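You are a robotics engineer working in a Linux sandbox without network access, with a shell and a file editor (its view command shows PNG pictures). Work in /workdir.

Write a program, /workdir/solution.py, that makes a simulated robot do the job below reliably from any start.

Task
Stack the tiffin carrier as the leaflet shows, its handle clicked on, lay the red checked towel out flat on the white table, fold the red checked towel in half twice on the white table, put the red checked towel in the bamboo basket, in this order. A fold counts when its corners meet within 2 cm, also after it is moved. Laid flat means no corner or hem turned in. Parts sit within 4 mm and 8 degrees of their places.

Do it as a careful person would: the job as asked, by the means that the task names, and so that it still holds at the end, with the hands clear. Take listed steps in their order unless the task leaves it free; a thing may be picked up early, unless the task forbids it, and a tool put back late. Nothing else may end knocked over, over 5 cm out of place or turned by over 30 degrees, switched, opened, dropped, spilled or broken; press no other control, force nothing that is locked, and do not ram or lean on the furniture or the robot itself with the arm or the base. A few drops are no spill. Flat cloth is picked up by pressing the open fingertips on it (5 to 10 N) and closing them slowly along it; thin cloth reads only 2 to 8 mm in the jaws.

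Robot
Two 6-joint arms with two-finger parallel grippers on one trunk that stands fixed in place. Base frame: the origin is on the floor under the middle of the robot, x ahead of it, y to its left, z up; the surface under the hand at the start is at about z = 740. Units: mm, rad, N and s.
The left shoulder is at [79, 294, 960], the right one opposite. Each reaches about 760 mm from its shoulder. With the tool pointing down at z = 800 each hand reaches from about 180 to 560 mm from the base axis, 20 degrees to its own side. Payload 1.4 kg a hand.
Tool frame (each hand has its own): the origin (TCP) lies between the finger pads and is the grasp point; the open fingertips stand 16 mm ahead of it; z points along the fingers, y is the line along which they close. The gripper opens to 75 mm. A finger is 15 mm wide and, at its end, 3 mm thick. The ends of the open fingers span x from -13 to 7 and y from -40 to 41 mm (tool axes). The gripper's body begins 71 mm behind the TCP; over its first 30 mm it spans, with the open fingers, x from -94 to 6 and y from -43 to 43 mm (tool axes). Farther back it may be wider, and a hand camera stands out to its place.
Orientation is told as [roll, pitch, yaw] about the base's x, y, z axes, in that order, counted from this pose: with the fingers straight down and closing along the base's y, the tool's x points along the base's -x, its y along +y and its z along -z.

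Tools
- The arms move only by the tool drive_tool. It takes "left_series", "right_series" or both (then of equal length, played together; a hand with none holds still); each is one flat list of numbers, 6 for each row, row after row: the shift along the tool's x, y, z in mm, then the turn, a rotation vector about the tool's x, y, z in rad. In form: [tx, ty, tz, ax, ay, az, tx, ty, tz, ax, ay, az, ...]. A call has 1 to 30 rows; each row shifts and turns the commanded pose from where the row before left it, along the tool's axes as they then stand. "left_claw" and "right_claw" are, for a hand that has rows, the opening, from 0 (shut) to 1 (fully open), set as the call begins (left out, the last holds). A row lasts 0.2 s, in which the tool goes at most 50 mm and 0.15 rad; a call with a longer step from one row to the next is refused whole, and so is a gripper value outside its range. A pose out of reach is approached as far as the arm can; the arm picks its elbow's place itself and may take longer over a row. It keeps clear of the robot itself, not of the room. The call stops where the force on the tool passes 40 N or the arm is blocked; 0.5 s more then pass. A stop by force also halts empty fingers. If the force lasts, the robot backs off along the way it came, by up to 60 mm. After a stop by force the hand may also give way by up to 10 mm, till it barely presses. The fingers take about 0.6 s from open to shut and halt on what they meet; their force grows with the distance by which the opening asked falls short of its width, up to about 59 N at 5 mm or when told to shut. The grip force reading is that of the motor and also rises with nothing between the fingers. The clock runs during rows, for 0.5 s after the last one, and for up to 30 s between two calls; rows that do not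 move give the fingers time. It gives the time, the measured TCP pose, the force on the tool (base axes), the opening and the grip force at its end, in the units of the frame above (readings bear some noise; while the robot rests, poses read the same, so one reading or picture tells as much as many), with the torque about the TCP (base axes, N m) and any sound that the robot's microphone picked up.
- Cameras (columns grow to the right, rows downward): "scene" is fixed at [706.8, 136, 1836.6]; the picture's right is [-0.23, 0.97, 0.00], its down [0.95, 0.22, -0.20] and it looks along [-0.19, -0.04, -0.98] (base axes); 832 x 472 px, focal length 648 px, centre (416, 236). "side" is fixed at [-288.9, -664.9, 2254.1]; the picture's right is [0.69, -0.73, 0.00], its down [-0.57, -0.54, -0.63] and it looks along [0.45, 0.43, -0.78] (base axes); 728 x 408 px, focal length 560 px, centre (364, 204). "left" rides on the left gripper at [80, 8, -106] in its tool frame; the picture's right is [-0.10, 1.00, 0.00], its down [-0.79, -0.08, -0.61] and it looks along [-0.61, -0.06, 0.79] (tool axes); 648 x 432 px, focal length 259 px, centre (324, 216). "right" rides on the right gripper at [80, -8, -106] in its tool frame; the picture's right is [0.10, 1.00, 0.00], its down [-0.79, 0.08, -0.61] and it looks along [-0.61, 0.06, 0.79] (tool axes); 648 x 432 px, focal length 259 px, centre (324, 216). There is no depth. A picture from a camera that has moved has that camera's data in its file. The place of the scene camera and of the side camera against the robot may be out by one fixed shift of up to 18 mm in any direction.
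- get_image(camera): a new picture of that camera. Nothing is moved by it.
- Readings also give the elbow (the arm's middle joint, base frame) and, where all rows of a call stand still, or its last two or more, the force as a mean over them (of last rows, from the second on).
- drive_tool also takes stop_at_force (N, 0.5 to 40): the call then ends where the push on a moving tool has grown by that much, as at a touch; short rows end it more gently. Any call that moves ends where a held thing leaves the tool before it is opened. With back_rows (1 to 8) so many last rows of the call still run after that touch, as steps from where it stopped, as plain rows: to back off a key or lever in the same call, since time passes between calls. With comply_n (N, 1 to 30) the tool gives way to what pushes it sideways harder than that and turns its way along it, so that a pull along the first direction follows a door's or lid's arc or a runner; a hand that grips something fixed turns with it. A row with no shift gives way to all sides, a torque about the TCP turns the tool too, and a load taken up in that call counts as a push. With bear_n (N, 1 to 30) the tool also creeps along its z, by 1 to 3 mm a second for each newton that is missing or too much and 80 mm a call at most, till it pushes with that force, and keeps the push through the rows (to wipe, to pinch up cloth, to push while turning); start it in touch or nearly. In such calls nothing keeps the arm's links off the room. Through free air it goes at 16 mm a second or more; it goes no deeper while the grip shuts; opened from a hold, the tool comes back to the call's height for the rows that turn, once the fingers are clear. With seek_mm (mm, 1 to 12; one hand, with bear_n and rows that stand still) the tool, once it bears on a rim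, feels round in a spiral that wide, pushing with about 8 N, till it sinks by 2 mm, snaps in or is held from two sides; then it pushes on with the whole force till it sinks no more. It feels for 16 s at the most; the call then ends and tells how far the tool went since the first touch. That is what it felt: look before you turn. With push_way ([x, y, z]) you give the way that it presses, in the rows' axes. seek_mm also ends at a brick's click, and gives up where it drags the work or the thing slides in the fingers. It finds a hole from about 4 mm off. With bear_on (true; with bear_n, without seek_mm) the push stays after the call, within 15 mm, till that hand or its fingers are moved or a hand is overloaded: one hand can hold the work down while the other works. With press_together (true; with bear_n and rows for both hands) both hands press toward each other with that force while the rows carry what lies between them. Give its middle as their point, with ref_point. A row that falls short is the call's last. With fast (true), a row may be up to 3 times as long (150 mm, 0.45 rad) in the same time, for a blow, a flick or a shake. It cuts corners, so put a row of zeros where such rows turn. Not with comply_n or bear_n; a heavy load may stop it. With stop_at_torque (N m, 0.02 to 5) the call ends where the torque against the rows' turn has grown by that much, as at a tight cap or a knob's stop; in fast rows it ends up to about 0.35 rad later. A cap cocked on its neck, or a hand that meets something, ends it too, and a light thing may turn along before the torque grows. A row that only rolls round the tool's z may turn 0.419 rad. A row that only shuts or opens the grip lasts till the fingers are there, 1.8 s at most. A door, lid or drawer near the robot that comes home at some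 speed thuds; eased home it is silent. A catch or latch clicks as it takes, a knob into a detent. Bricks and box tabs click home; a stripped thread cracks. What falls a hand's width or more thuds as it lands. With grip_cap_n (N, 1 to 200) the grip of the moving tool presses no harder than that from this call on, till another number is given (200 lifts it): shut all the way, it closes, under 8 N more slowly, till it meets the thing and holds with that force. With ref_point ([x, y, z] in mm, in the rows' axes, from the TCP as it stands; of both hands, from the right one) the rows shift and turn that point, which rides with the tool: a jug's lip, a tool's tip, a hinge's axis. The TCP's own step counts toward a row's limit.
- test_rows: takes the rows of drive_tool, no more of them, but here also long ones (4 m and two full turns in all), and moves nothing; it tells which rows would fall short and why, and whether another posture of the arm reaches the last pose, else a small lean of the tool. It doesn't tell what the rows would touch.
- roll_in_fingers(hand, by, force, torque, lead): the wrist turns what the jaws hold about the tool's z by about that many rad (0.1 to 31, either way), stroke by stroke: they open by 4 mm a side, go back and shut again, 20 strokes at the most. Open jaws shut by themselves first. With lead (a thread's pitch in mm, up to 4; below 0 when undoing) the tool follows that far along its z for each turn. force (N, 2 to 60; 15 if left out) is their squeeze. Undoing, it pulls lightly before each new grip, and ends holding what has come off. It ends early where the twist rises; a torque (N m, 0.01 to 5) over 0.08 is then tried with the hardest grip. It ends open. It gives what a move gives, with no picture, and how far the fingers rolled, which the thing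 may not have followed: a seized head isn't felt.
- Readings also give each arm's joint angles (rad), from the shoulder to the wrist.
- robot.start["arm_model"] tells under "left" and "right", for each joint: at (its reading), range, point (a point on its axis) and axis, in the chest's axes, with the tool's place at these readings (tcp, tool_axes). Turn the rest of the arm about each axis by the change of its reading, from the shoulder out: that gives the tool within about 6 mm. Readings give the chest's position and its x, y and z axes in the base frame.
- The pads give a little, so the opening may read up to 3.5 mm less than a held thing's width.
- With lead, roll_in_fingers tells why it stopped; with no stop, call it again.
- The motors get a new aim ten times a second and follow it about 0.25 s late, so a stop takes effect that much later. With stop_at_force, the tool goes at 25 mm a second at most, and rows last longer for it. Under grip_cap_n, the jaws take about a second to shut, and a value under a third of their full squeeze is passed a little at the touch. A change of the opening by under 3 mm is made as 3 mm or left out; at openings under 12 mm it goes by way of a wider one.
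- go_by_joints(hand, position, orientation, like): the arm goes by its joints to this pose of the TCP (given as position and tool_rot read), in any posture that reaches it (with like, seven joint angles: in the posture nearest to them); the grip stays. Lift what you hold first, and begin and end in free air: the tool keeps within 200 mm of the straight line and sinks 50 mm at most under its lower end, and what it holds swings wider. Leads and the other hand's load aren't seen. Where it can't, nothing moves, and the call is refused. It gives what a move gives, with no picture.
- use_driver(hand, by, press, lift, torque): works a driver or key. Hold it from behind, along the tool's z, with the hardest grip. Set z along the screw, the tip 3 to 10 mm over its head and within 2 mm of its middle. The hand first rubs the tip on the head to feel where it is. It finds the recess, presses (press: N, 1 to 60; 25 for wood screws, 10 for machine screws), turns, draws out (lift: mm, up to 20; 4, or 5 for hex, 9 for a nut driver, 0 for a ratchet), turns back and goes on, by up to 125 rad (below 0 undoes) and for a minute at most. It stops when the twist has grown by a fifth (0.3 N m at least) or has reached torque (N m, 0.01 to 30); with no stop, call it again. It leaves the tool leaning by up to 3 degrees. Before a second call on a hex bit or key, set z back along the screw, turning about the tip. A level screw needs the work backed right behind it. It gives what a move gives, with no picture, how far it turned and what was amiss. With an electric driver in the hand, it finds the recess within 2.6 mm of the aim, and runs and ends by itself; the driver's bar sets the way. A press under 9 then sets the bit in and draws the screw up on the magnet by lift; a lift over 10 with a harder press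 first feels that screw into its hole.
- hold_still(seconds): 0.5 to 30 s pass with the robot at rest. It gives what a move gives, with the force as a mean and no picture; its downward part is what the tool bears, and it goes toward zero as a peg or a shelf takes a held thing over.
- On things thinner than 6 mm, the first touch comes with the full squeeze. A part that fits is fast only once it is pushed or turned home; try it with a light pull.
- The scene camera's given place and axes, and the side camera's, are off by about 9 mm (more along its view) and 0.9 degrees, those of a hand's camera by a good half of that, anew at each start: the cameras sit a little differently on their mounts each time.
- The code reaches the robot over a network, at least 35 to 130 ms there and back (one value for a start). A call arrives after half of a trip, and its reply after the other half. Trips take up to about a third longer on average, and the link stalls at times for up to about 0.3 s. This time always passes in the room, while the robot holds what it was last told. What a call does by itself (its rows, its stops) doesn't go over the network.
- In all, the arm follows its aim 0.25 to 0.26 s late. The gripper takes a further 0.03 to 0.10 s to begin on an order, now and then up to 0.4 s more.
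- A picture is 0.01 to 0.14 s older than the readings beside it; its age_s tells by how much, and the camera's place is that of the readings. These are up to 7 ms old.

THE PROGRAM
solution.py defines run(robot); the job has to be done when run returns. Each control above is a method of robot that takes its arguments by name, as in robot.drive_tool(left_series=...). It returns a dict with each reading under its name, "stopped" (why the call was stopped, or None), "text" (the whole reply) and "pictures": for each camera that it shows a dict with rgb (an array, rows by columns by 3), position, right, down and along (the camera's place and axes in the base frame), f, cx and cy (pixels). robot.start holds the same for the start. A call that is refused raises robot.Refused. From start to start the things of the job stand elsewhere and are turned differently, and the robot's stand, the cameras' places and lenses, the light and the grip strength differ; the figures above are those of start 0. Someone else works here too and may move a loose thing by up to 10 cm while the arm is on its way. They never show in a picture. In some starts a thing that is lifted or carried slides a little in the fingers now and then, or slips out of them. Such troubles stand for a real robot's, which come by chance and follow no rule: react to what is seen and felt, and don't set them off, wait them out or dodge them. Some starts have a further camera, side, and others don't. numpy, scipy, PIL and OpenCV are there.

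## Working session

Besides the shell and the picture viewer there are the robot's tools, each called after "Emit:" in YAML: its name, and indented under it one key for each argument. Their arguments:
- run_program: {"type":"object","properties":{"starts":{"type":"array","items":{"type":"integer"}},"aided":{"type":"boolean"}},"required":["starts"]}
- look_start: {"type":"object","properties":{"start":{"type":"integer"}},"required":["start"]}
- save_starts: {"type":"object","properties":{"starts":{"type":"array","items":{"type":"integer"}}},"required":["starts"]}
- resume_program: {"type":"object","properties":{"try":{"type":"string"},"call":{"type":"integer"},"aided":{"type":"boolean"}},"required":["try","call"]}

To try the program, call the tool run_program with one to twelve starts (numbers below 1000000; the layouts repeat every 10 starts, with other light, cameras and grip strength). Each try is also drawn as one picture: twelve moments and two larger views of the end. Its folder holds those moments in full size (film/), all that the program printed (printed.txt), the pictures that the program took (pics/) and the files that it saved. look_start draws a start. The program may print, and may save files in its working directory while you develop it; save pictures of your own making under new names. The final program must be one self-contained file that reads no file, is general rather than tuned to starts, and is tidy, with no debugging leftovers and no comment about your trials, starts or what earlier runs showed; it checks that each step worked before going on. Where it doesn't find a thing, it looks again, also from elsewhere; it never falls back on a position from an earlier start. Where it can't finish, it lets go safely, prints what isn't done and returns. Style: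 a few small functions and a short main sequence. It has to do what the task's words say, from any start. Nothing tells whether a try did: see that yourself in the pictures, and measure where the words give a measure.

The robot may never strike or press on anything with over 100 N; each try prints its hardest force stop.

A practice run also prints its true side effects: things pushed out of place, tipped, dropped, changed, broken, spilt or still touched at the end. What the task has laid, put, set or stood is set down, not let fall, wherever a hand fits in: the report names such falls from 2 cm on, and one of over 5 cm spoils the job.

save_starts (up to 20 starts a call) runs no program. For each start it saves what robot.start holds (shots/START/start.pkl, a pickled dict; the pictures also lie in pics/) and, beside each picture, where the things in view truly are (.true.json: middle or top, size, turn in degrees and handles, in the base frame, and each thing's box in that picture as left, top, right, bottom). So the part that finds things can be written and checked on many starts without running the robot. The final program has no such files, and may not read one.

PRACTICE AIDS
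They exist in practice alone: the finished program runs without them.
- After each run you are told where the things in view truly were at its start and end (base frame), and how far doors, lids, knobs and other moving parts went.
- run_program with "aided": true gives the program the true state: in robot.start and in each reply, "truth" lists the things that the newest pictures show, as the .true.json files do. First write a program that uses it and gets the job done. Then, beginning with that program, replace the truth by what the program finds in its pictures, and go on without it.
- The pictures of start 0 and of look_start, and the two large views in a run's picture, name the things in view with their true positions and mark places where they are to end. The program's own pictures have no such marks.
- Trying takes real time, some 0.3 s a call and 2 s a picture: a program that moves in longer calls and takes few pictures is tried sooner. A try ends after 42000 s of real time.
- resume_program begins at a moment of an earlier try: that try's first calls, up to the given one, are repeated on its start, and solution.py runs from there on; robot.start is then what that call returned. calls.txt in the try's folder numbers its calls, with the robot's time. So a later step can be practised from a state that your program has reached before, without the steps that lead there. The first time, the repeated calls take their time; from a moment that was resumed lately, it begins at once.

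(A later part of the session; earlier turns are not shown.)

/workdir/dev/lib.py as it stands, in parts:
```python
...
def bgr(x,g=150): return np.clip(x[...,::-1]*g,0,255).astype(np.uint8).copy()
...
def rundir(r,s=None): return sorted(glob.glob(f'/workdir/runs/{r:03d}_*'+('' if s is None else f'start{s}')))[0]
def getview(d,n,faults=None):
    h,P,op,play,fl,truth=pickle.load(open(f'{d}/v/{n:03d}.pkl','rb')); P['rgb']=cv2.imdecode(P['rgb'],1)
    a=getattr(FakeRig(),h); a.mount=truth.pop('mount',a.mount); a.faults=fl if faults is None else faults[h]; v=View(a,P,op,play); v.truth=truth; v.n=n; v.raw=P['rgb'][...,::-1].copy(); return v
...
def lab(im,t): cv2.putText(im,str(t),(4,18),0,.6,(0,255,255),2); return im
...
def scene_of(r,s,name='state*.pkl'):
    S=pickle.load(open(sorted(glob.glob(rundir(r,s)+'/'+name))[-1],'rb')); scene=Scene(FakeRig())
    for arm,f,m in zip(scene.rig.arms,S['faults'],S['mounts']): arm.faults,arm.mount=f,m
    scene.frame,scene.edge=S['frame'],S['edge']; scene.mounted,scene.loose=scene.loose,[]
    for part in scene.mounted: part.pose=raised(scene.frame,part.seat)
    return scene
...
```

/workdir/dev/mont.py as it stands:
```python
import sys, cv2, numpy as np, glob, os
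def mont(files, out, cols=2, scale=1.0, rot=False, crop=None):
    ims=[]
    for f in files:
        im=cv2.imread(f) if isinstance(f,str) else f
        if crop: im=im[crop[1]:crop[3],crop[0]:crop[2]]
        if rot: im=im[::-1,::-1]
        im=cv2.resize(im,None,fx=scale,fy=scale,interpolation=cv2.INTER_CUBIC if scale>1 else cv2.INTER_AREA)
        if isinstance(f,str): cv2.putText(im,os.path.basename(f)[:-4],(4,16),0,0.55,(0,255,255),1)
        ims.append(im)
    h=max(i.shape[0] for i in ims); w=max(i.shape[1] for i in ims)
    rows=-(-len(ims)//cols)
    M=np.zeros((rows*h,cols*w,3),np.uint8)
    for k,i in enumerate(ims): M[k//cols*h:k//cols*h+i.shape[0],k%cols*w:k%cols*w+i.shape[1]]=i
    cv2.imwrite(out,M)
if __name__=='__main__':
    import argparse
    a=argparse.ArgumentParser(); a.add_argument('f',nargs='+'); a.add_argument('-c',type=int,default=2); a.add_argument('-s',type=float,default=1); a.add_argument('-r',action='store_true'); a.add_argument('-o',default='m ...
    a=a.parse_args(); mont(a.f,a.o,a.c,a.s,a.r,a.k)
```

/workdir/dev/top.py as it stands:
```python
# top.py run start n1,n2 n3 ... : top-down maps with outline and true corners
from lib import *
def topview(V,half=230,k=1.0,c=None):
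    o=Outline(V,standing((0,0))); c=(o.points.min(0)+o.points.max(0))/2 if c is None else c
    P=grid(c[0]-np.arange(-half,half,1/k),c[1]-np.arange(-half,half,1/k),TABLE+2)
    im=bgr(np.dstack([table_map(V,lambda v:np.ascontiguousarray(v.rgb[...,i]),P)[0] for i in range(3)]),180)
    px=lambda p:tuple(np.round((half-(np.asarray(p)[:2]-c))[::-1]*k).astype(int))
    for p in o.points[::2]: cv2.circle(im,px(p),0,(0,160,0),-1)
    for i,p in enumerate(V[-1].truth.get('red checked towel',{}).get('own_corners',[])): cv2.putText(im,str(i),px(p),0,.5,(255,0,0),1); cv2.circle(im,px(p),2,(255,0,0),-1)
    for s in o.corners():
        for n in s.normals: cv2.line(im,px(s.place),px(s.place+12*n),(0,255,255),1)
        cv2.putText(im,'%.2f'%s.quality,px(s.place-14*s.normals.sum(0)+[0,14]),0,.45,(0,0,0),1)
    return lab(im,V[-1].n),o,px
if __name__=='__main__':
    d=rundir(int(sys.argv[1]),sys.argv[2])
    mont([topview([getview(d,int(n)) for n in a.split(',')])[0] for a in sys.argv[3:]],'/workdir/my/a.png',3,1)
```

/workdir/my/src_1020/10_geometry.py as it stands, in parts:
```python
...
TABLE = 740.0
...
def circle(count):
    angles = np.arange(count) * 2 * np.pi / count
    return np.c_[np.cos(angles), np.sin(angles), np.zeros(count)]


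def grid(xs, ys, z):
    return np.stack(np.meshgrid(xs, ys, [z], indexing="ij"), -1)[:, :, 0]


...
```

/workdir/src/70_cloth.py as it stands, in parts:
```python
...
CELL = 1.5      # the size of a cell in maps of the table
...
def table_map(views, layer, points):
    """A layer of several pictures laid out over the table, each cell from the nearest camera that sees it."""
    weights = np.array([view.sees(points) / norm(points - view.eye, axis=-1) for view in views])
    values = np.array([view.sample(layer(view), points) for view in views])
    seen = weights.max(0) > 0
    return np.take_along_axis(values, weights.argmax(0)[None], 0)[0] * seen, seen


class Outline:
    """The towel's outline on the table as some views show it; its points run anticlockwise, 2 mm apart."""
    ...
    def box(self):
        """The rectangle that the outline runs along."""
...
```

```bash
cd /workdir; cat src/70_cloth.py; cat src/90_main.py
```

```text
# ---------------------------------------------------------------- seeing the towel

CELL = 1.5      # the size of a cell in maps of the table
STRIPE = 20.9   # the width of the stripes that make the towel's checks

# A place on the towel's outline, the inward normals of the one or two hems there, and how surely it is a flat corner.
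Spot = collections.namedtuple("Spot", "place normals quality")

# A rectangle with its axes (ahead, to the left), how far the outline strays from it, and the outline's
# corners: near left, near right, far left, far right.
Box = collections.namedtuple("Box", "middle axes sizes stray corners")


def heading(angle):
    return np.array([np.cos(angle), np.sin(angle)])


def left_of(vector):
    return vector @ np.array([[0, 1], [-1, 0]])


def redness(view):
    """How red each pixel is; wood and bamboo do not count."""
    red, green, blue = np.moveaxis(np.log(cv2.GaussianBlur(view.rgb, (0, 0), 0.9) + 0.05), -1, 0)
    return red - green - 1.5 * np.maximum(green - blue - 0.1, 0)


def table_map(views, layer, points):
    """A layer of several pictures laid out over the table, each cell from the nearest camera that sees it."""
    weights = np.array([view.sees(points) / norm(points - view.eye, axis=-1) for view in views])
    values = np.array([view.sample(layer(view), points) for view in views])
    seen = weights.max(0) > 0
    return np.take_along_axis(values, weights.argmax(0)[None], 0)[0] * seen, seen


class Outline:
    """The towel's outline on the table as some views show it; its points run anticlockwise, 2 mm apart."""

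    def __init__(self, views, edge, height=2.0):
        self.origin = np.array([180.0, np.clip(views[0].eye[1], -100, 300) - 500])
        cells = grid(np.arange(0, 620, CELL), np.arange(0, 1000, CELL), TABLE + height) + np.r_[self.origin, 0]
        red, seen = table_map(views, redness, cells)
        self.red = cv2.morphologyEx(np.maximum(red, 0), cv2.MORPH_TOPHAT, disk(35))
        over_floor = apply(inv(edge), cells)[..., 0] < 3
        _, labels = cv2.connectedComponents((self.red > np.where(over_floor, 0.11, 0.05)).astype(np.uint8))
        mask = np.isin(labels, labels[cv2.erode(self.red, disk(5)) > 0.14]).astype(np.uint8)
        contours = cv2.findContours(cv2.morphologyEx(mask, cv2.MORPH_CLOSE, disk(31)), cv2.RETR_EXTERNAL, cv2.CHAIN_APPROX_NONE)[0]
        if max(map(cv2.contourArea, contours), default=0) < 1000:
            raise Trouble("the towel is not in sight")
        points = gaussian_filter1d(max(contours, key=cv2.contourArea)[:, 0, ::-1] * CELL + self.origin, 1, axis=0, mode="wrap")
        lengths = np.cumsum(norm(points - np.roll(points, 1, 0), axis=1))
        self.points = points[np.searchsorted(lengths, np.arange(0, lengths[-1], 2))]
        self.cut_off = self.at(cv2.erode(seen.astype(np.float32), disk(25)), self.points) < 0.5

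    def at(self, layer, places):
        return map_coordinates(layer, np.moveaxis((places - self.origin) / CELL, -1, 0), order=1)

    def stretch(self, first, last):
        return self.points[np.arange(first, last) % len(self.points)]

    def corner(self, index):
        """The corner that the outline makes at a point. A true one is square, has a red hem on both legs, and checks in line with them."""
        legs = self.stretch(index - 22, index - 2), self.stretch(index + 3, index + 23)
        normals = np.array([left_of(unit(leg[10:].mean(0) - leg[:10].mean(0))) for leg in legs])
        inward = bearing(normals.sum(0))
        square = np.array([heading(inward - np.pi / 4), heading(inward + np.pi / 4)])
        if abs(normals[0] @ normals[1]) > 0.4:
            return Spot(self.points[index], square, 0.0)
        place = np.linalg.solve(normals, [leg.mean(0) @ normal + 1 for leg, normal in zip(legs, normals)])
        hem = min(np.percentile(np.max([self.at(self.red, leg + d * normal) for d in (0, 1.5, 3)], 0), 15) for leg, normal in zip(legs, normals))
        checks = np.sqrt(self.at(self.red, place + grid(np.arange(4, 46, 2), np.arange(4, 46, 2), 0)[..., :2] @ inv(normals).T) + 0.1)
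        stray = checks - checks.mean(0) - checks.mean(1)[:, None] + checks.mean()
        return Spot(place, square, min(hem / 0.05, 1) * max(1 - 2 * stray.var() / checks.var(), 0.05))

    def corners(self):
        """All sharp places of the outline, the best first."""
        before, after = (unit(np.roll(self.points, by, 0) - self.points) for by in (18, -18))
        sharpness = np.where((left_of(after) * before).sum(1) > 0, (before * after).sum(1), -1)
        peaks = (sharpness == maximum_filter1d(sharpness, 31, mode="wrap")) & (sharpness > -0.6) & ~self.cut_off
        return sorted(map(self.corner, np.flatnonzero(peaks)), key=lambda spot: -spot.quality)

    def index(self, place):
        return norm(self.points - place, axis=1).argmin()

    def box(self):
        """The rectangle that the outline runs along."""
        ways = bearing((np.roll(self.points, -8, 0) - np.roll(self.points, 8, 0)).T)
        yaw = np.angle(np.exp(4j * ways).sum()) / 4
        axes = np.array([heading(yaw), left_of(heading(yaw))])
        local, sides = self.points @ axes.T, np.round((ways - yaw) / (np.pi / 2)) % 4
        low, high = np.array([[np.median(local[sides == side, axis]) for axis, side in enumerate(pair)] for pair in ((3, 0), (1, 2))])
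        middle, sizes = (low + high) / 2, high - low
        corners = [self.corner((local @ way).argmax()) for way in ((-1, 1), (-1, -1), (1, 1), (1, -1))]
        return Box(middle @ axes, axes, sizes, abs((abs(local - middle) - sizes / 2).max(1)).max(), corners)

    def checks(self, box):
        """How regular the checks in a box are at their worst, and how far each set of stripes is turned against the box."""
        def covariance(a, b):
            return (cv2.blur(a * b, (21, 21)) - cv2.blur(a, (21, 21)) * cv2.blur(b, (21, 21)))[10:-10, 10:-10]

        local = grid(*(np.arange(-half, half, 2) for half in box.sizes / 2 - [15, 8]), 0)[..., :2]
        red = np.sqrt(self.at(self.red, box.middle + local @ box.axes) + 0.1)
        pattern, skews = 0, []
        for axis in (0, 1):
            options = list(itertools.product(np.arange(-0.15, 0.151, 0.01), STRIPE * np.arange(0.95, 1.051, 0.0125)))
            waves = np.exp(1j * np.pi * local @ np.transpose([heading(axis * np.pi / 2 + skew) / width for skew, width in options]))
            strengths = np.tensordot(red - red.mean(), waves.conj())
            best = abs(strengths).argmax()
            pattern += np.tanh(4 * np.cos(np.angle(waves[..., best] * strengths[best])))
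            skews.append(options[best][0])
        regularity = covariance(red, pattern) / np.sqrt(covariance(red, red) * covariance(pattern, pattern) + 1e-9)
        return regularity.min(), np.array(skews)


def look_at(scene, arm, place, distance=340):
    """A view from above that has a place in the middle of what the fingers leave free."""
    sight = shift(-arm.mount[:3, 3] - distance * np.array([-0.27, 0, 0.96]))
    poses = [arm.leaning(np.r_[place, TABLE], lean) @ sight for lean in np.arange(-0.25, 0.9, 0.05)]
    travel(arm, next(filter(arm.comfortable, poses), poses[-1]), scene.around(arm), claw=0)
    return arm.look()


def see_towel(scene, arm, place, looks=6, distance=340, height=2.0):
    """Look down at a place, and then wherever the towel goes on beyond what has been seen."""
    views = []
    for _ in range(looks):
        views.append(look_at(scene, arm, place, distance))
        outline = Outline(views, scene.edge, height)
        unseen = outline.points[outline.cut_off]
        if not len(unseen):
            break
        place = unseen[norm(unseen - unseen.mean(0), axis=1).argmin()]
    note('towel' if distance > 300 else 'close', ','.join(str(view.n) for view in views), *[(spot.place, spot.quality) for spot in outline.corners()])
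    return outline


# ---------------------------------------------------------------- handling cloth

PINCH = 46.0        # how far apart the fingertips are put on the cloth
NEAREST = 184.0     # how far ahead the towel must hang to stay clear of the robot's stand


def fingertips(arm):
    return apply(arm.pose, TIP)[:2]


def touching(place, height, yaw, lean, roll=0.0):
    """The pose with the fingertips at a height over the table, closing across the direction `yaw`."""
    return standing(place, yaw, TABLE + height) @ turn("x", roll) @ turn("y", -lean) @ DOWN @ shift(-TIP)


def pinching(scene, arm, spot, ridge=None, width=PINCH):
    """The best pose with both open fingertips on the cloth at a spot, or None. The camera looks along the ridge that they will raise."""
    away = bearing(spot.place - arm.base[:2])
    others = [other.spine(other.pose) for other in scene.holding if other is not arm]
    obstacles = scene.around(arm) if others else scene.obstacles()
    wanted = wrapped(bearing(left_of(spot.normals.sum(0))) + arm.side, np.pi) - arm.side if ridge is None else bearing(ridge)
    options = itertools.product(np.arange(-2.4, 2.41, 0.1), np.arange(0, 0.81, 0.08))
    for off, lean in sorted(options, key=lambda option: abs(option[0]) + option[1] / 3):
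        across = left_of(heading(wanted + off))
        place = spot.place + ((width - 6) / 4 + width / 2 * np.maximum(abs(spot.normals @ across), 0.3)) @ spot.normals
        pose = touching(place, 3, wanted + off, lean)
        if (abs(wanted + off - away) < 2 and scene.depth(place) > width / 2 * abs(across[0]) + 4
                and arm.comfortable(pose) and arm.clearance(pose, obstacles) > 12
                and all(cdist(arm.spine(pose), other).min() > 152 for other in others)):
            return pose
    return None


def look_closer(scene, arm, spot):
    """The spot as the hand's own camera sees it from nearby."""
    outline = see_towel(scene, arm, spot.place + 15 * spot.normals.sum(0), looks=1, distance=240)
    for corner in outline.corners():
        if len(spot.normals) == 2 and corner.quality > 0.3 and norm(corner.place - spot.place) < 40:
            return corner
    place = outline.points[outline.index(spot.place - 20 * spot.normals.sum(0) * (len(spot.normals) - 1))]
    if norm(place - spot.place) > 45:
        raise Trouble("the towel is not where it was")
    return Spot(place, spot.normals, 0.0)


def straddle(scene, arm, pose, width):
    """Come down to a pose with the fingers open, to take hold of the cloth between them."""
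    travel(arm, arm.eased(raised(pose, 47)), scene.around(arm), claw=width)
    arm.move(raised(pose, 11), pace=20, within=4)
    arm.move(pose, pace=5, within=2)
    scene.holding.append(arm)


def gather(scene, arm, pose, width, force=7.5, thickness=0.0):
    """Press the open fingertips on the cloth just under a pose and close them along it.

    If they catch less than `thickness`, they stroke the cloth flat again and close from farther apart.
    """
    straddle(scene, arm, pose, width)
    step = arm.winding(arm.angles, force / 4)
    arm.rig.play({arm: [step] * 4})
    scene.touches[arm].append(apply(arm.pose, TIP)[2] - TABLE)
    arm.look()  # DEBUG
    arm.grip(0, 3 if thickness else 1)
    if arm.opening < thickness:
        note('walk', arm.opening, arm.look().n)
        arm.grip(width + 10, 1)
        arm.look()  # DEBUG
        arm.grip(0, 1)
    arm.rig.play({arm: [-step] * 4})
    note('gather', arm.name, pose, width, arm.opening, arm.look().n)


def level(scene, arm):
    """How much higher than it sees it a hand has felt the table to be."""
    return np.clip(np.percentile(scene.touches[arm][-4:], 40) - 0.5, -4, 6) if len(scene.touches[arm]) > 1 else 0.0


def pinch(scene, arm, spot, ridge=None):
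    """Take hold of the towel at a spot of its outline."""
    for width in PINCH + np.array([0, 5, 11, 18]):
        spot = look_closer(scene, arm, spot)
        pose = pinching(scene, arm, spot, ridge, width)
        if pose is None:
            raise Trouble(f"the towel is out of the {arm.name} hand's reach")
        gather(scene, arm, raised(pose, level(scene, arm)), width)
        if arm.opening > 0.6:
            return
        let_lie(scene, [arm])
    raise Trouble("the fingers do not catch the towel")


def carrying(arm, place, height, yaw=0.0):
    """A pose with the fingertips at a height over a place."""
    return arm.easy(np.r_[place, TABLE + height], np.clip(yaw - bearing(place - arm.base[:2]), -1.8, 1.8)) @ shift(-TIP)


def dangling(scene, arm, lean, place, height, yaw):
    """A station at which a held ridge stays level: the hand leans as it did when it gripped, and only rolls about the ridge."""
    for roll in sorted(np.arange(-0.9, 0.91, 0.06), key=abs):
        pose = touching(place, height, yaw, lean, roll)
        if arm.comfortable(pose) and arm.clearance(pose, scene.obstacles()) > 12:
            return {arm: pose}
    raise Trouble(f"a place is out of the {arm.name} hand's reach")


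def lifted(scene, height):
    return {arm: carrying(arm, fingertips(arm), height, arm.angles[[0, 5]].sum()) for arm in scene.holding}


def span(scene):
    return norm(np.subtract(*map(fingertips, scene.rig.arms)))


def abreast(scene, apart, yaw, depth, height, slant=0.0):
    """Both hands side by side at a depth on the table; the left one stays back by the part `slant` of that depth."""
    back = slant * max(depth, 0)
    across = np.sqrt(apart ** 2 - back ** 2)
    aside = min(across / 2, 140)
    places = scene.spot(depth - back, aside), scene.spot(depth, aside - across)
    yaw = min(yaw, np.interp(apart, (230, 268, 280), (0.45, 0.9, 1.4)))     # turned farther, the wrists would meet
    return {arm: carrying(arm, place, height, -arm.side * yaw) for arm, place in zip(scene.rig.arms, places)}


def carry(scene, stations, pace=25.0, still=0):
    """Lead the hands that hold the towel, in step, through stations that each give a pose for every hand."""
    paths = {arm: [arm.pose] for arm in stations[0]}
    for station in stations:
        count = max(len(arm.line(paths[arm][-1], pose, pace)) for arm, pose in station.items())
        for arm, pose in station.items():
            paths[arm] += [arm.eased(step, 0.62) for step in arm.line(paths[arm][-1], pose, pace, count)]
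    for arm, path in paths.items():
        if not is_free(arm, path[1:], scene.obstacles(), 2):
            raise Trouble(f"the {arm.name} hand finds no free way")
    scene.rig.drive({arm: path[1:] for arm, path in paths.items()}, still=still)
    if any(arm.opening < 0.4 for arm in scene.holding):
        raise Trouble("the towel has slipped out")


def overhang(scene, station, wanted, height):
    """The depth before the table's edge, as near to the wanted one as the robot's stand allows for hands at a height.

    `station` gives the hands' poses for a depth on the table and a height.
    """
    for depth in np.arange(max(wanted, NEAREST - scene.edge[0, 3]), 40, 4):
        if scene.rig.reaches(station(depth - 3, height)):
            return depth
    raise Trouble("there is no room before the table")


def lay_over_edge(scene, station, hang, depth, height):
    """Lower the hanging towel before the table's near edge and draw it onto the table; the edge combs it straight."""
    wanted, wider, low = (-90, 15, 0.4 * hang) if len(scene.holding) == 1 else (-60, 0, 0.5 * hang)
    before = overhang(scene, station, wanted, low)
    carry(scene, [station(before - wider, hang)], still=4)
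    way = (before - wider, 0.75 * hang), (before, low), (0.2 * depth, 0.3 * hang), (depth - 55, height + 14), (depth, height)
    carry(scene, [station(*place) for place in way], pace=12 + hang / 40)


def let_lie(scene, arms):
    """Open the hands and lift them well clear of the cloth."""
    scene.rig.drive({arm: [] for arm in arms}, 20, 1)
    scene.holding = [arm for arm in scene.holding if arm not in arms]
    paths = {arm: [arm.pose] for arm in arms}
    for arm, path in paths.items():
        for _ in range(2):
            path += arm.line(path[-1], arm.eased(raised(path[-1], 55 * (path[-1][2, 3] < TABLE + 150))), count=3)
    scene.rig.drive({arm: path[1:] for arm, path in paths.items()})


def drag(scene, starts, ends):
    """Press the shut fingers of both hands on the cloth and slide it along the table."""
    def station(places, height):
        return {arm: carrying(arm, place, height, -1.3 * arm.side) for arm, place in zip(scene.rig.arms, places)}

    for arm in scene.rig.arms:
        travel(arm, station(starts, 50)[arm], scene.around(arm), claw=0)
        arm.move(station(starts, 8)[arm], pace=15, within=3)
    carry(scene, [station(starts, -7), station(ends, -7)], pace=10)
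    carry(scene, [station(ends, 60)], pace=15)


def iron(scene, arm, corner, thickness=0.0):
    """Flatten a corner's tip if it stands up: the shut fingers pass outward just over the cloth, and press on the tip."""
    def at(inside, height):
        return carrying(arm, corner.place + inside * corner.normals.sum(0), height + thickness + level(scene, arm), -1.3 * arm.side)

    travel(arm, at(36, 45), scene.around(arm), claw=0)
    for inside, height in ((26, 9), (15, 7), (4, 6)):
        arm.move(at(inside, height), pace=12, within=2)
        arm.look()  # DEBUG
    arm.move(at(4, -8), pace=7)
    arm.look()  # DEBUG
    arm.move(at(0, 60), pace=20)


# ---------------------------------------------------------------- the job

def let_go(scene, arm):
    """Put back what the hand holds, open it and lift it clear."""
    part = arm.held
    try:
        if part and arm.opening > 0.8 and (arm.pose @ inv(arm.hold))[2, 3] > part.pose[2, 3] + 5:
            if in_frame(scene, arm.pose @ inv(arm.hold)):
                lift_off_rods(arm)
            travel(arm, raised(part.pose, 60) @ arm.hold, scene.obstacles(part))
            set_down(arm, part.pose)
    except Trouble:
        lowest = apply(arm.pose @ inv(arm.hold), part.body)[:, 2].min()
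        arm.move(raised(arm.pose, TABLE - lowest), pace=10, stop_at_force=16)
    if arm.held or arm.opening < 10:
        release(arm, np.zeros(3))
    rise(arm, 240)


def put_towel_down(scene):
    """Open the hands that hold the towel; if it hangs from them, the last one lays it on the table first."""
    holding = [arm for arm in scene.rig.arms if arm in scene.holding and arm.opening > 0.4]
    last = holding[-1:] if any(arm.pose[2, 3] > TABLE + 60 for arm in holding) else []
    if scene.holding and span(scene) < 300:
        scene.rig.right.move(scene.rig.right.eased(shift(0, span(scene) - 300, 10) @ scene.rig.right.pose), pace=15)
    for arm in set(scene.holding) - set(last):
        let_lie(scene, [arm])
        park(scene, arm)
    for arm in last:
        try:
            trail(scene, arm)
        except Trouble:
            travel(arm, carrying(arm, scene.spot(250, 0), 40), scene.around(arm))
        let_lie(scene, [arm])


def persist(scene, steps, tries):
    """Do some steps in their order; after a mishap, let go and begin them again."""
    for remaining in reversed(range(tries)):
        try:
            for step in steps:
                note('STEP', step.__name__)
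                step(scene)
                scene.done.add(step)
            return
        except (Trouble, scene.rig.robot.Refused) as trouble:
            note('TROUBLE', trouble, [f.name for f in _tb.extract_tb(trouble.__traceback__)][1:])
            scene.done -= set(steps)
            for clear_up in [put_towel_down] * 2 + [functools.partial(let_go, arm=arm) for arm in scene.rig.arms]:
                with contextlib.suppress(Trouble, scene.rig.robot.Refused):
                    clear_up(scene)
            scene.holding = []
            if not remaining:
                raise


JOB = {stack_carrier: "stacking the tiffin carrier", lay_flat: "laying the towel flat", fold_once: "the first fold",
       fold_again: "the second fold", put_in_basket: "putting the towel in the basket"}


def run(robot):
    scene = Scene(Rig(robot))
    try:
        persist(scene, [survey, stack_carrier], tries=8)
        keep_state(scene)  # DEBUG
        persist(scene, [fetch_back, lay_flat, fold_once, fold_again, put_in_basket], tries=16)
        for arm in scene.rig.arms:
            park(scene, arm)
    except (Trouble, robot.Refused) as trouble:
        print(f"Stopped: {trouble}. Not done:", ", ".join(name for step, name in JOB.items() if step not in scene.done))
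```

```bash
cd /workdir/dev; cat t82.py; cat lib.py; cat vw.py; cat dry.py | head -80
```

```text
# flatness verdicts: every lies_flat with truth side lengths and the close looks
from lib import *
for d in sorted(x for r in sys.argv[1:] for x in glob.glob('/workdir/runs/%03d_start*'%int(r))):
    step=''; out=None
    def tr(): 
        D=np.sort(cdist(C,C)[np.triu_indices(4,1)]); return '%s z%s'%(D.round().astype(int),C[:,2]-740)
    for l in open(d+'/log.txt'):
        if l.startswith('   . '): n=l.split()[1]
        if 'TRUE red' in l: C=np.array(eval(l[l.index('(')+1:l.index(']]')+2])); rest=l[l.index(']]')+3:-2]
        if out and (l.startswith('STEP') or l.startswith('towel') or l.startswith('TROUBLE')):
            print(*out,tr(),rest,'OK' if 'fold_once' in l else 'rej'); out=None
        if l.startswith('STEP'): step=l.split()[1]
        if l.startswith('STATE') and step=='lay_flat': out=[d[-12:].replace('_start',':'),n]
        if out and l.startswith('box'): out+=[l.split()[2],'s%d'%float(l.split()[3])]
        if out and l.startswith('close'): out.append(l.split()[1] if len(out)%2 else '.')
import glob,pickle,sys,time,json,os
os.environ['OPENBLAS_NUM_THREADS']='1'
for _f in sorted(glob.glob('/workdir/src/*.py')): exec(compile(open(_f).read(),_f,'exec'))
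from mont import mont
np.set_printoptions(precision=2,suppress=True,linewidth=170)
def bgr(x,g=150): return np.clip(x[...,::-1]*g,0,255).astype(np.uint8).copy()
def note(*a): pass
class FakeRig:
    def __init__(s):
        s.readings=pickle.load(open('/workdir/shots/0/start.pkl','rb')); s.left,s.right=s.arms=Arm(s,'left'),Arm(s,'right')
def rundir(r,s=None): return sorted(glob.glob(f'/workdir/runs/{r:03d}_*'+('' if s is None else f'start{s}')))[0]
def getview(d,n,faults=None):
    h,P,op,play,fl,truth=pickle.load(open(f'{d}/v/{n:03d}.pkl','rb')); P['rgb']=cv2.imdecode(P['rgb'],1)
    a=getattr(FakeRig(),h); a.mount=truth.pop('mount',a.mount); a.faults=fl if faults is None else faults[h]; v=View(a,P,op,play); v.truth=truth; v.n=n; v.raw=P['rgb'][...,::-1].copy(); return v
def looks(d): return sorted(int(os.path.basename(f)[:-4]) for f in glob.glob(d+'/v/*.pkl'))
def lab(im,t): cv2.putText(im,str(t),(4,18),0,.6,(0,255,255),2); return im
def dots(im,v,X,col=(0,255,255),k=1):
    for p in v.pixels(X).reshape(-1,2): cv2.circle(im,tuple(np.clip(np.round((p+.5)*k-.5),-99,9999).astype(int)),1,col,-1)
import re
def PP(t):
    x,y,z,a,b,c=map(float,re.findall(r'-?\d+\.\d+',t)[:6]); return shift(x,y,z)@turn('z',np.radians(a))@turn('y',np.radians(b))@turn('x',np.radians(c))
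def rigid(A,B):
    a,b=A.mean(0),B.mean(0); H=(A-a).T@(B-b); th=np.arctan2(H[0,1]-H[1,0],H[0,0]+H[1,1]); return shift(b,0)@turn('z',th)@shift(-a,0)
def surveyed(r,s):
    """calibrated survey views, gauge (mine->truth), truth"""
    d=rundir(r,s); f=f'/workdir/my/cal_{r}_{s}.pkl'; N=looks(d)[:11]
    if not os.path.exists(f):
        V=[getview(d,n) for n in N]; rig=FakeRig()
        for v in V: v.arm=getattr(rig,v.arm.name)
        tips=[(W[0],fingertip_pixels(W)) for W in (V[:5],V[5:])]
        for _ in range(2):
            S=[(v,find_tiers(v)) for v in V]; calibrate(rig.arms,S,tips)
        C=np.array([np.median([rim_centre(v,t[k],TABLE+RIM_HEIGHT) for v,t in S if k in t],0)[:2] for k in TIERS])
        pickle.dump(({a.name:a.faults for a in rig.arms},rigid(C,np.array([V[-1].truth[k]['centre'][:2] for k in TIERS]))),open(f,'wb'))
    F,G=pickle.load(open(f,'rb')); V=[getview(d,n,F) for n in N]
    return V,G,V[-1].truth
SETS=[(7,0),(8,1),(8,2),(8,3),(7,4),(8,5),(8,6),(8,7),(8,8),(8,9)]
def gauge_of(d):
    L=open(d+'/log.txt').read().split('\n'); lk=None
    for l in L:
        if l.startswith('   look'): lk=int(l.split()[1])
        if l.startswith('survey'): break
    sv=[PP(t) for t in re.findall('<.*?>',l)][:4]; v=getview(d,lk)
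    return rigid(np.array([p[:2,3] for p in sv]),np.array([v.truth[k]['centre'][:2] for k in ('tiffin frame',)+TIERS]))
def held_views(r,s):
    d=rundir(r,s); G=gauge_of(d); out=[]; k=-1; name=''; prev=None
    for l in open(d+'/log.txt'):
        if l.startswith('nominal'): k+=1; name=TIERS[k]; prev=PP(l)@DOWN
        if l.startswith('take'): name=l[5:].split(' left')[0].split(' right')[0]; prev=PP(l)@DOWN
        if l.startswith('   look'): n=int(l.split()[1])
        if l.startswith('held'):
            g=PP(l)@DOWN; v=getview(d,n); v.arm.held=Tier('a',0) if 'tier' in name else Lid('l',0); v.arm.hold=g
            v.torques=v.arm.weight_torques(v.angles+v.arm.faults[:6]); v.place(v.arm.faults); out.append((name,v,prev,g,G)); prev=g
    return out
def scene_of(r,s,name='state*.pkl'):
    S=pickle.load(open(sorted(glob.glob(rundir(r,s)+'/'+name))[-1],'rb')); scene=Scene(FakeRig())
    for arm,f,m in zip(scene.rig.arms,S['faults'],S['mounts']): arm.faults,arm.mount=f,m
    scene.frame,scene.edge=S['frame'],S['edge']; scene.mounted,scene.loose=scene.loose,[]
    for part in scene.mounted: part.pose=raised(scene.frame,part.seat)
    return scene
def before(d,pat,k):
    N=[];out=[]
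    for l in open(d+'/log.txt'):
        if l.startswith('   look'): N.append(int(l.split()[1]))
        if re.match(pat,l): out.append((N[-k:],l))
    return out
def views_after(d,N):
    h=getview(d,N[-1]).arm.name; nxt=[n for n in looks(d) if n>N[-1]][:8]
    F=[v.arm.faults for v in (getview(d,n) for n in nxt) if v.arm.name==h]
    return [getview(d,n,{h:F[0]} if F else None) for n in N]
# vw.py run start n1 n2-n3 ... [tK: K-th towel map] [cN] [sF]: hand views + top maps
from top import *
d=rundir(int(sys.argv[1]),sys.argv[2]); A=sys.argv[3:]
c=[int(a[1:]) for a in A if a[0]=='c'] or [3]; s=[float(a[1:]) for a in A if a[0]=='s'] or [.6]; ims=[]
S={int(os.path.basename(f)[1:].split('_')[0]):f for f in glob.glob(d+'/s[0-9]*.png')}
for a in A:
    if a[0].isdigit():
        for n in sorted(looks(d)+list(S)):
            if int(a.split('-')[0])<=n<=int(a.split('-')[-1]): ims.append(lab(cv2.resize(cv2.imread(S[n]),(648,368),interpolation=cv2.INTER_AREA) if n in S else getview(d,n).raw[:368].copy(),n))
    if a[0]=='t':
        l=[l.split()[1] for l in open(d+'/log.txt') if l.startswith('towel')][int(a[1:])]
        t=topview([getview(d,int(n)) for n in l.split(',')],230,648/460)[0]; ims.append(t[140:508,:648].copy())
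mont(ims,'/workdir/my/a.png',c[0],s[0])
# kinematic dry run of the towel steps over all layouts
import lib
from lib import *
import traceback
class Bot:
    class Refused(Exception): pass
    def __init__(s): s.start=pickle.load(open('/workdir/shots/0/start.pkl','rb')); s.R=dict(s.start); s.t=0
    def drive_tool(s,**k):
        s.R=R=dict(s.R); R['stopped']=None; R['text']=''; n=0
        for h in ('left','right'):
            if h+'_series' not in k: continue
            r,p,y=R[h+'_tool_rot']; P=shift(R[h+'_position'])@turn('z',y)@turn('y',p)@turn('x',r)@DOWN
            for row in np.reshape(k[h+'_series'],(-1,6)):
                assert norm(row[:3])<=50 and norm(row[3:])<=.15,row
                P=P@step_pose(row)
            n=len(k[h+'_series'])//6
            R[h+'_position']=P[:3,3]; R[h+'_tool_rot']=Rotation.from_matrix((P@DOWN)[:3,:3]).as_euler('xyz')
            if h+'_claw' in k: R[h+'_opening']=max(3,k[h+'_claw']*75)
        s.t+=.6+.2*n
        return R
for f in sys.argv[1:]: exec(open(f).read(),lib.__dict__)
class V: n=0
Arm.look=lambda s:V
lib.look_closer=lambda sc,a,s:(look_at(sc,a,s.place,240),s)[1]
lib.keep_state=lambda s:0
def cf(scene,arm,place,st,h):
    sizes=STRIPE*np.array(st)
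    look_at(scene,arm,place); scene.towel=Box(place,np.eye(2),np.array(sizes),0,[]); return True
lib.corners_meet=cf
class OO:
    def __init__(s,*a): s.points=np.array([fingertips(a) for a in scene.rig.arms]); s.cut_off=np.zeros(2,bool)
lib.Outline=OO
lib.see_towel=lambda sc,a,p,**k:(look_at(sc,a,p,k.get("distance",340)),O(Box(p,np.eye(2),np.array([170,165.]),0,[0,spot(p-83,p)])))[1]
def make(s):
    d=rundir(11,s); T=getview(d,looks(d)[10]).truth; scene=Scene(Rig(Bot()))
    scene.frame=standing(T['tiffin frame']['centre'],np.radians(T['tiffin frame']['yaw'])); scene.edge=standing((T['white table']['top'][0]-T['white table']['size'][1]/2,0))
    scene.mounted,scene.loose=scene.loose,[]
    for part in scene.mounted: part.pose=raised(scene.frame,part.seat)
    B=standing(T['bamboo basket']['centre'],wrapped(np.radians(T['bamboo basket']['yaw']),np.pi/2)); lib.basket_in=lambda *v:B
    for a in scene.rig.arms: park(scene, a)
    return scene,T
def spot(p,mid):
    a=bearing(mid-p); return Spot(p,np.array([heading(a-np.pi/4),heading(a+np.pi/4)]),.8)
def flat(scene):
    m=scene.spot(195,0); return Box(m,np.eye(2),np.array([334.,334]),0,[spot(m+167*np.array(w),m) for w in ((-1,1),(-1,-1),(1,1),(1,-1))])
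def s_trail(scene):
    L,R=scene.rig.arms
    pinch(scene,R,spot(np.array([450.,-330]),np.array([480.,-280]))); trail(scene,R); look_at(scene,L,scene.spot(140,20)); A=spot(scene.spot(140,40),scene.spot(140,-100)); assert can_take(scene,L,A,fingertips(R),False),'A'; pinch(scene,L,A)
    carry(scene,[lifted(scene,100),abreast(scene,340,.9,150,350)])
    for sp in (430,215,260,290,350): lay_over_edge(scene,functools.partial(abreast,scene,sp,.9,slant=np.interp(sp,(320,360),(0,.22))),min(345,690-sp),335,10)
    let_lie(scene,[R]); look_at(scene,R,scene.spot(100,-70))
    for aside,d in ((-50,60),(-120,130)):
        D=spot(scene.spot(d,aside),scene.spot(300,aside)); assert can_take(scene,R,D,fingertips(L)),'D'
    pinch(scene,R,D,fingertips(L)-D.place); carry(scene,[lifted(scene,100),abreast(scene,290,1.1,150,350)]); lay_over_edge(scene,functools.partial(abreast,scene,290,1.3),345,335,10)
    carry(scene,[abreast(scene,290,1.1,150,350)]); put_towel_down(scene); park(scene, R); scene.holding=[L]; L.grip(0); trail(scene,L); let_lie(scene,[L])
class O:
    def __init__(s,b): s.b=b
    def box(s): return s.b
def s_spread(scene):
    def ft(scene):
        park(scene, scene.rig.left); look_at(scene,scene.rig.right,scene.spot(170,-60)); b=flat(scene); d=np.array([-120.,0]); return O(Box(b.middle+d,b.axes,b.sizes,0,[c._replace(place=c.place+d) for c in b.corners]))
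    lib.find_towel=ft; park(scene, scene.rig.left); b=flat(scene); smooth_out(scene,b._replace(corners=[c._replace(quality=0) for c in b.corners]))
def s_f1(scene): lib.find_towel=lambda sc:(park(scene, sc.rig.left),O(flat(sc)))[1]; assert lies_flat(scene); park(scene, scene.rig.left); scene.towel=flat(scene); fold_once(scene)
for s in (20,21,22,13,24,25,16,27,28,29):
    scene,T=make(s); out=[]
    for f in (s_trail,s_spread,s_f1,fold_again,put_in_basket,fetch_back):
        try: f(scene); out.append('%d'%scene.rig.robot.t)
        except Exception as e:
            out.append('%s: %s %s'%(f.__name__,e,[(x.name,x.lineno) for x in traceback.extract_tb(e.__traceback__)][1:]))
            scene.holding=[]
            for a in scene.rig.arms: park(scene, a)
    print(s,scene.edge[0,3],scene.frame[:2,3],*out)
```

```bash
cd /workdir/dev; python3 t82.py 71 73 | cut -c1-200 | head -80; df -h /workdir | tail -1
```

```text
071:100 489 [336.6,334.9] s4 . 507 . 529 . 549 . 572 [336 337 337 337 475 477] z[4 1 1 3] 1,748 OK
071:100 1170 [336.6,336.0] s6 . 1193 . 1211 . 1229 . 1247 [331 334 334 335 465 478] z[ 4 13  1  2] 1,753 OK
071:101 777 [333.4,334.7] s18 [333 335 337 338 475 475] z[1 1 1 1] 1,747 rej
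071:101 888 [334.4,333.4] s3 . 905 . 926 . 944 . 963 [333 335 336 337 471 477] z[1 3 2 8] 1,748 OK
071:101 1539 [335.8,332.6] s6 . 1559 . 1576 . 1594 . 1615 [333 333 333 336 468 476] z[ 1 10  8  1] 0.99,750 OK
071:101 2039 [335.0,334.0] s16 [312 317 333 333 443 472] z[10  1  1  5] 0.98,751 rej
071:101 2147 [333.0,333.4] s7 . 2166 . 2187 [321 329 331 333 456 473] z[ 1 17  9  1] 0.99,757 rej
071:101 2295 [333.9,335.5] s15 [314 317 333 334 444 473] z[9 1 1 7] 1,749 rej
071:101 2405 [335.1,335.1] s6 . 2425 . 2448 [321 329 332 335 457 474] z[ 1 18  8  1] 1,758 rej
071:101 2850 [333.7,333.1] s7 . 2869 . 2892 . 2911 . 2933 [318 323 334 337 450 477] z[ 1 20  4  1] 1,760 OK
071:101 3270 [333.0,333.3] s17 [324 333 333 336 466 472] z[ 3  1  1 13] 1,753 rej
071:101 3380 [334.9,333.4] s5 . 3399 . 3415 . 3433 . 3453 [330 331 335 336 466 476] z[ 1 10  6  1] 1,750 OK
071:102 527 [305.2,307.9] s18 [274 322 326 336 429 460] z[  5 -24 -21   2] 0.86,763 rej
071:102 638 [334.7,335.7] s5 . 657 . 678 . 696 . 719 [335 337 337 337 474 478] z[3 1 1 1] 1,747 OK
071:102 1061 [333.8,334.1] s4 . 1080 . 1101 . 1119 . 1141 [332 334 336 337 473 474] z[4 1 1 1] 0.99,748 OK
071:102 1517 [334.1,333.8] s5 . 1537 . 1560 . 1578 . 1604 [331 333 335 335 465 479] z[ 1  9  1 12] 1,752 OK
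071:102 1973 [336.8,334.9] s5 . 1994 . 2009 . 2027 . 2046 [333 334 334 336 470 476] z[6 1 5 1] 1,750 rej
071:102 2157 [336.2,335.2] s4 . 2176 . 2198 . 2218 . 2239 [331 332 334 334 465 476] z[ 1 12  4  8] 1,752 OK
071:102 2684 [335.7,335.9] s4 . 2705 . 2723 . 2743 . 2766 [334 335 335 335 472 475] z[ 1  8  2 10] 1,750 OK
071:103 717 [335.9,343.2] s8 . 736 . 757 . 776 . 794 [332 333 334 336 467 477] z[1 2 1 1] 0.98,748 OK
071:104 434 [334.3,334.0] s4 . 454 . 479 . 496 . 514 [336 336 336 338 475 477] z[2 1 1 1] 1,745 OK
071:104 793 [333.3,332.5] s18 [333 336 337 339 475 476] z[1 1 1 1] 1,747 rej
071:104 905 [332.1,333.9] s4 . 924 . 943 . 962 . 979 [335 336 336 337 475 476] z[2 1 1 1] 1,746 OK
071:104 1260 [333.2,335.5] s19 [334 335 336 336 471 477] z[1 6 1 1] 1,748 rej
071:104 1372 [333.2,336.2] s4 . 1391 . 1410 . 1427 . 1446 [335 335 336 337 471 479] z[1 1 1 2] 1,746 OK
071:104 1703 [334.2,333.5] s4 . 1722 . 1744 . 1761 . 1787 [336 336 337 337 475 477] z[1 1 1 1] 1,746 OK
071:105 423 [348.5,334.1] s7 [334 335 335 335 473 474] z[ 1  1  2 -5] 1,746 rej
071:105 536 [338.1,331.2] s8 . 555 . 576 . 594 . 611 [334 334 337 338 475 475] z[3 3 1 1] 1,746 OK
071:106 458 [335.5,335.5] s3 . 478 . 500 . 519 . 538 [335 336 336 337 475 475] z[1 1 1 1] 1,746 OK
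071:106 816 [334.6,333.5] s6 . 835 . 857 . 875 . 893 [333 335 335 337 472 475] z[1 1 1 4] 1,746 OK
071:106 1319 [335.8,334.1] s4 . 1338 . 1353 . 1370 . 1392 [335 335 336 337 475 475] z[1 5 7 1] 1,747 OK
071:106 1741 [334.6,334.8] s7 . 1759 . 1776 . 1794 . 1812 [330 333 335 335 467 476] z[ 2  1  1 15] 0.99,755 OK
071:107 545 [332.5,332.6] s15 [333 333 333 336 472 472] z[4 1 1 4] 1,747 rej
071:107 653 [333.2,334.0] s5 . 672 . 695 . 713 . 733 [333 335 336 336 472 475] z[1 2 5 1] 1,746 OK
/071:98 420 [335.3,332.7] s6 . 439 . 460 . 478 . 497 [334 336 337 338 474 477] z[1 1 1 1] 1,746 OK
/071:98 885 [337.9,335.2] s5 . 905 . 924 . 942 . 963 [333 334 336 339 475 475] z[1 1 1 1] 1,746 OK
/071:98 1205 [337.2,336.6] s5 . 1224 . 1240 . 1259 . 1282 [333 334 335 336 472 475] z[3 4 5 7] 1,748 OK
/071:98 1598 [334.9,334.4] s17 [330 334 335 336 469 475] z[1 1 1 1] 1,747 rej
/071:98 1707 [335.6,333.4] s6 . 1728 . 1746 . 1764 . 1788 [332 333 334 334 468 475] z[3 1 4 8] 0.99,748 OK
/071:99 654 [334.6,333.6] s17 [333 334 336 337 473 474] z[1 1 2 1] 1,745 rej
/071:99 768 [336.2,334.7] s4 . 786 . 807 . 825 . 852 [335 335 336 338 474 477] z[1 1 1 2] 1,745 OK
/071:99 1249 [267.5,282.3] s29 [190 245 256 302 325 370] z[  5   1 -65 -32] 0.68,768 rej
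/071:99 1493 [336.9,335.4] s6 . 1510 . 1529 . 1547 . 1567 [331 334 335 336 472 473] z[1 7 1 1] 1,750 OK
/071:99 1864 [334.7,336.9] s2 . 1884 . 1902 . 1920 . 1936 [333 333 335 337 471 475] z[1 3 3 5] 1,746 OK
073:108 704 [338.2,334.4] s5 . 726 . 744 . 762 . 783 [332 334 335 337 470 477] z[6 2 1 9] 0.99,749 OK
073:109 492 [331.2,334.4] s24 [325 333 333 335 467 470] z[  6   1 -23   2] 1,747 rej
073:109 597 [333.9,331.7] s36 [253 291 301 302 321 474] z[1 2 9 1] 0.97,757 rej
073:109 791 [333.8,334.7] s5 . 810 . 825 . 844 . 867 [334 335 335 337 470 478] z[ 1  1  1 11] 1,751 OK
073:110 779 [323.5,322.5] s21 [261 282 321 325 376 456] z[ 24 -12 -21   1] 0.91,770 rej
073:110 887 [301.9,293.5] s18 [248 280 288 310 372 423] z[  3  -8 -32   1] 0.81,761 rej
073:110 1094 [306.3,322.0] s10 [266 272 325 333 394 443] z[ 12 -33 -19   1] 0.88,766 rej
073:110 1198 [282.4,314.9] s33 [233 275 279 293 365 396] z[ 1 26  1  4] 0.79,766 rej
073:110 1300 [303.3,323.0] s10 [266 280 315 325 385 446] z[ 25 -30 -27   1] 0.88,776 rej
073:111 548 [334.3,337.3] s7 . 567 . 585 . 603 . 623 [332 336 337 337 472 477] z[6 1 5 1] 1,746 OK
073:111 1038 [334.3,332.2] s5 . 1059 . 1078 . 1096 . 1120 [331 332 333 336 468 474] z[3 1 5 1] 1,745 OK
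073:111 1452 [334.6,332.5] s19 [331 335 335 336 470 476] z[4 1 3 1] 1,747 rej
073:111 1567 [333.9,334.9] s14 [309 315 332 333 446 465] z[1 3 4 1] 1,748 rej
073:112 636 [329.4,336.4] s31 [292 332 334 338 438 473] z[  3 -45   4   1] 0.98,747 rej
073:112 792 [334.7,333.9] s17 [331 336 336 337 472 475] z[2 1 1 1] 1,747 rej
073:112 906 [337.7,333.4] s4 . 927 . 951 . 969 . 992 [330 335 335 336 468 477] z[ 1 10  1  1] 1,750 OK
073:113 591 [330.2,337.3] s11 . 610 . 625 [315 328 336 337 456 475] z[ 1 18  6  1] 1,758 rej
073:113 773 [332.1,338.9] s9 . 792 . 809 . 827 . 848 [332 334 334 335 469 475] z[1 6 6 3] 1,748 rej
073:113 963 [332.9,342.2] s6 . 984 [334 336 337 338 475 475] z[3 4 5 1] 1,748 rej
073:113 1319 [329.9,338.4] s16 [329 330 334 335 468 471] z[2 1 7 1] 1,748 rej
073:113 1429 [331.8,342.3] s8 . 1449 . 1479 . 1497 . 1521 [331 332 333 336 469 472] z[5 9 1 2] 1,749 OK
073:114 550 [333.3,336.4] s4 . 569 . 588 . 605 . 625 [335 335 337 338 473 478] z[1 2 1 1] 1,747 OK
073:114 1164 [334.0,335.1] s6 . 1183 . 1203 . 1220 . 1242 [329 330 334 336 467 473] z[ 1  1  1 12] 1,752 OK
073:114 1551 [333.8,335.3] s17 [317 319 328 329 436 477] z[ 7 17  1  1] 0.99,757 rej
073:115 850 [327.5,333.4] s33 [305 328 336 336 452 468] z[-46   1   2   1] 0.97,748 rej
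073:115 962 [339.4,332.7] s8 . 982 . 1002 . 1020 . 1038 [316 319 335 336 449 474] z[1 1 1 1] 1,748 rej
073:115 1148 [339.2,335.6] s7 . 1167 . 1186 . 1205 . 1221 [326 330 333 337 461 477] z[ 9 13  1  1] 1,753 rej
073:115 1326 [339.0,332.4] s4 . 1349 . 1368 . 1386 . 1403 [335 335 335 336 472 476] z[1 1 1 1] 1,747 OK
073:115 1672 [339.4,333.1] s5 . 1692 . 1713 . 1731 . 1748 [331 334 335 336 468 477] z[1 1 1 1] 0.99,747 OK
073:116 495 [333.8,336.7] s3 . 515 . 539 . 556 . 573 [334 336 338 338 475 477] z[3 1 4 1] 1,746 OK
073:116 1102 [334.4,334.6] s6 . 1122 . 1143 . 1159 . 1184 [332 336 337 337 471 478] z[4 1 2 1] 1,751 OK
073:117 499 [336.5,335.9] s6 . 516 . 536 . 556 . 587 [335 336 337 338 474 477] z[1 1 1 7] 1,747 OK
073:117 1262 [333.9,332.9] s16 [321 330 334 336 460 473] z[ 1 22  5  1] 1,762 rej
073:117 1375 [337.2,336.9] s17 [301 317 336 337 436 475] z[7 1 1 8] 1,753 rej
073:117 1529 [335.6,336.4] s20 [300 314 336 337 431 476] z[6 1 1 6] 1,755 rej
073:124 443 [337.8,338.7] s5 . 462 . 488 . 506 . 526 [334 335 336 337 474 476] z[1 1 1 1] 1,745 OK
/dev/vda        252G   19G   63G  24% /
```

```bash
cd /workdir/dev; cat > t83.py <<'E'
from lib import *
ims=[]
for r,s,n0 in ((71,101,777),(71,104,793),(71,104,1260),(71,107,545),(71,99,654),(73,112,792)):
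    d=rundir(r,s); sc=scene_of(r,s); best=None
    for l in open(d+'/log.txt'):
        if l.startswith('towel'):
            N=[int(x) for x in l.split()[1].split(',')]
            if abs(N[-1]-n0)<3: best=N
    V=[getview(d,n) for n in best]; o=Outline(V,sc.edge); b=o.box()
    cells = grid(np.arange(0, 620, CELL), np.arange(0, 1000, CELL), TABLE + 2) + np.r_[o.origin, 0]
    im=np.dstack([table_map(V,lambda v:v.rgb[...,k],cells)[0] for k in range(3)]); im=bgr(im,170)
    P=((o.points-o.origin)/CELL)
    c=((b.middle-o.origin)/CELL).astype(int)
    im=cv2.resize(im,None,fx=2,fy=2)
    for p in P: cv2.circle(im,(int(p[1]*2+1),int(p[0]*2+1)),1,(0,255,0),-1)
    im=np.pad(im,((100,100),(100,100),(0,0)))[c[0]*2-160:c[0]*2+360,c[1]*2-160:c[1]*2+360].copy()
    ims.append(lab(im,'%d %d %s'%(s,b.stray,best)))
mont(ims,'/workdir/my/a.png',3,.9)
E
python3 t83.py
```

```text
(no output)
```

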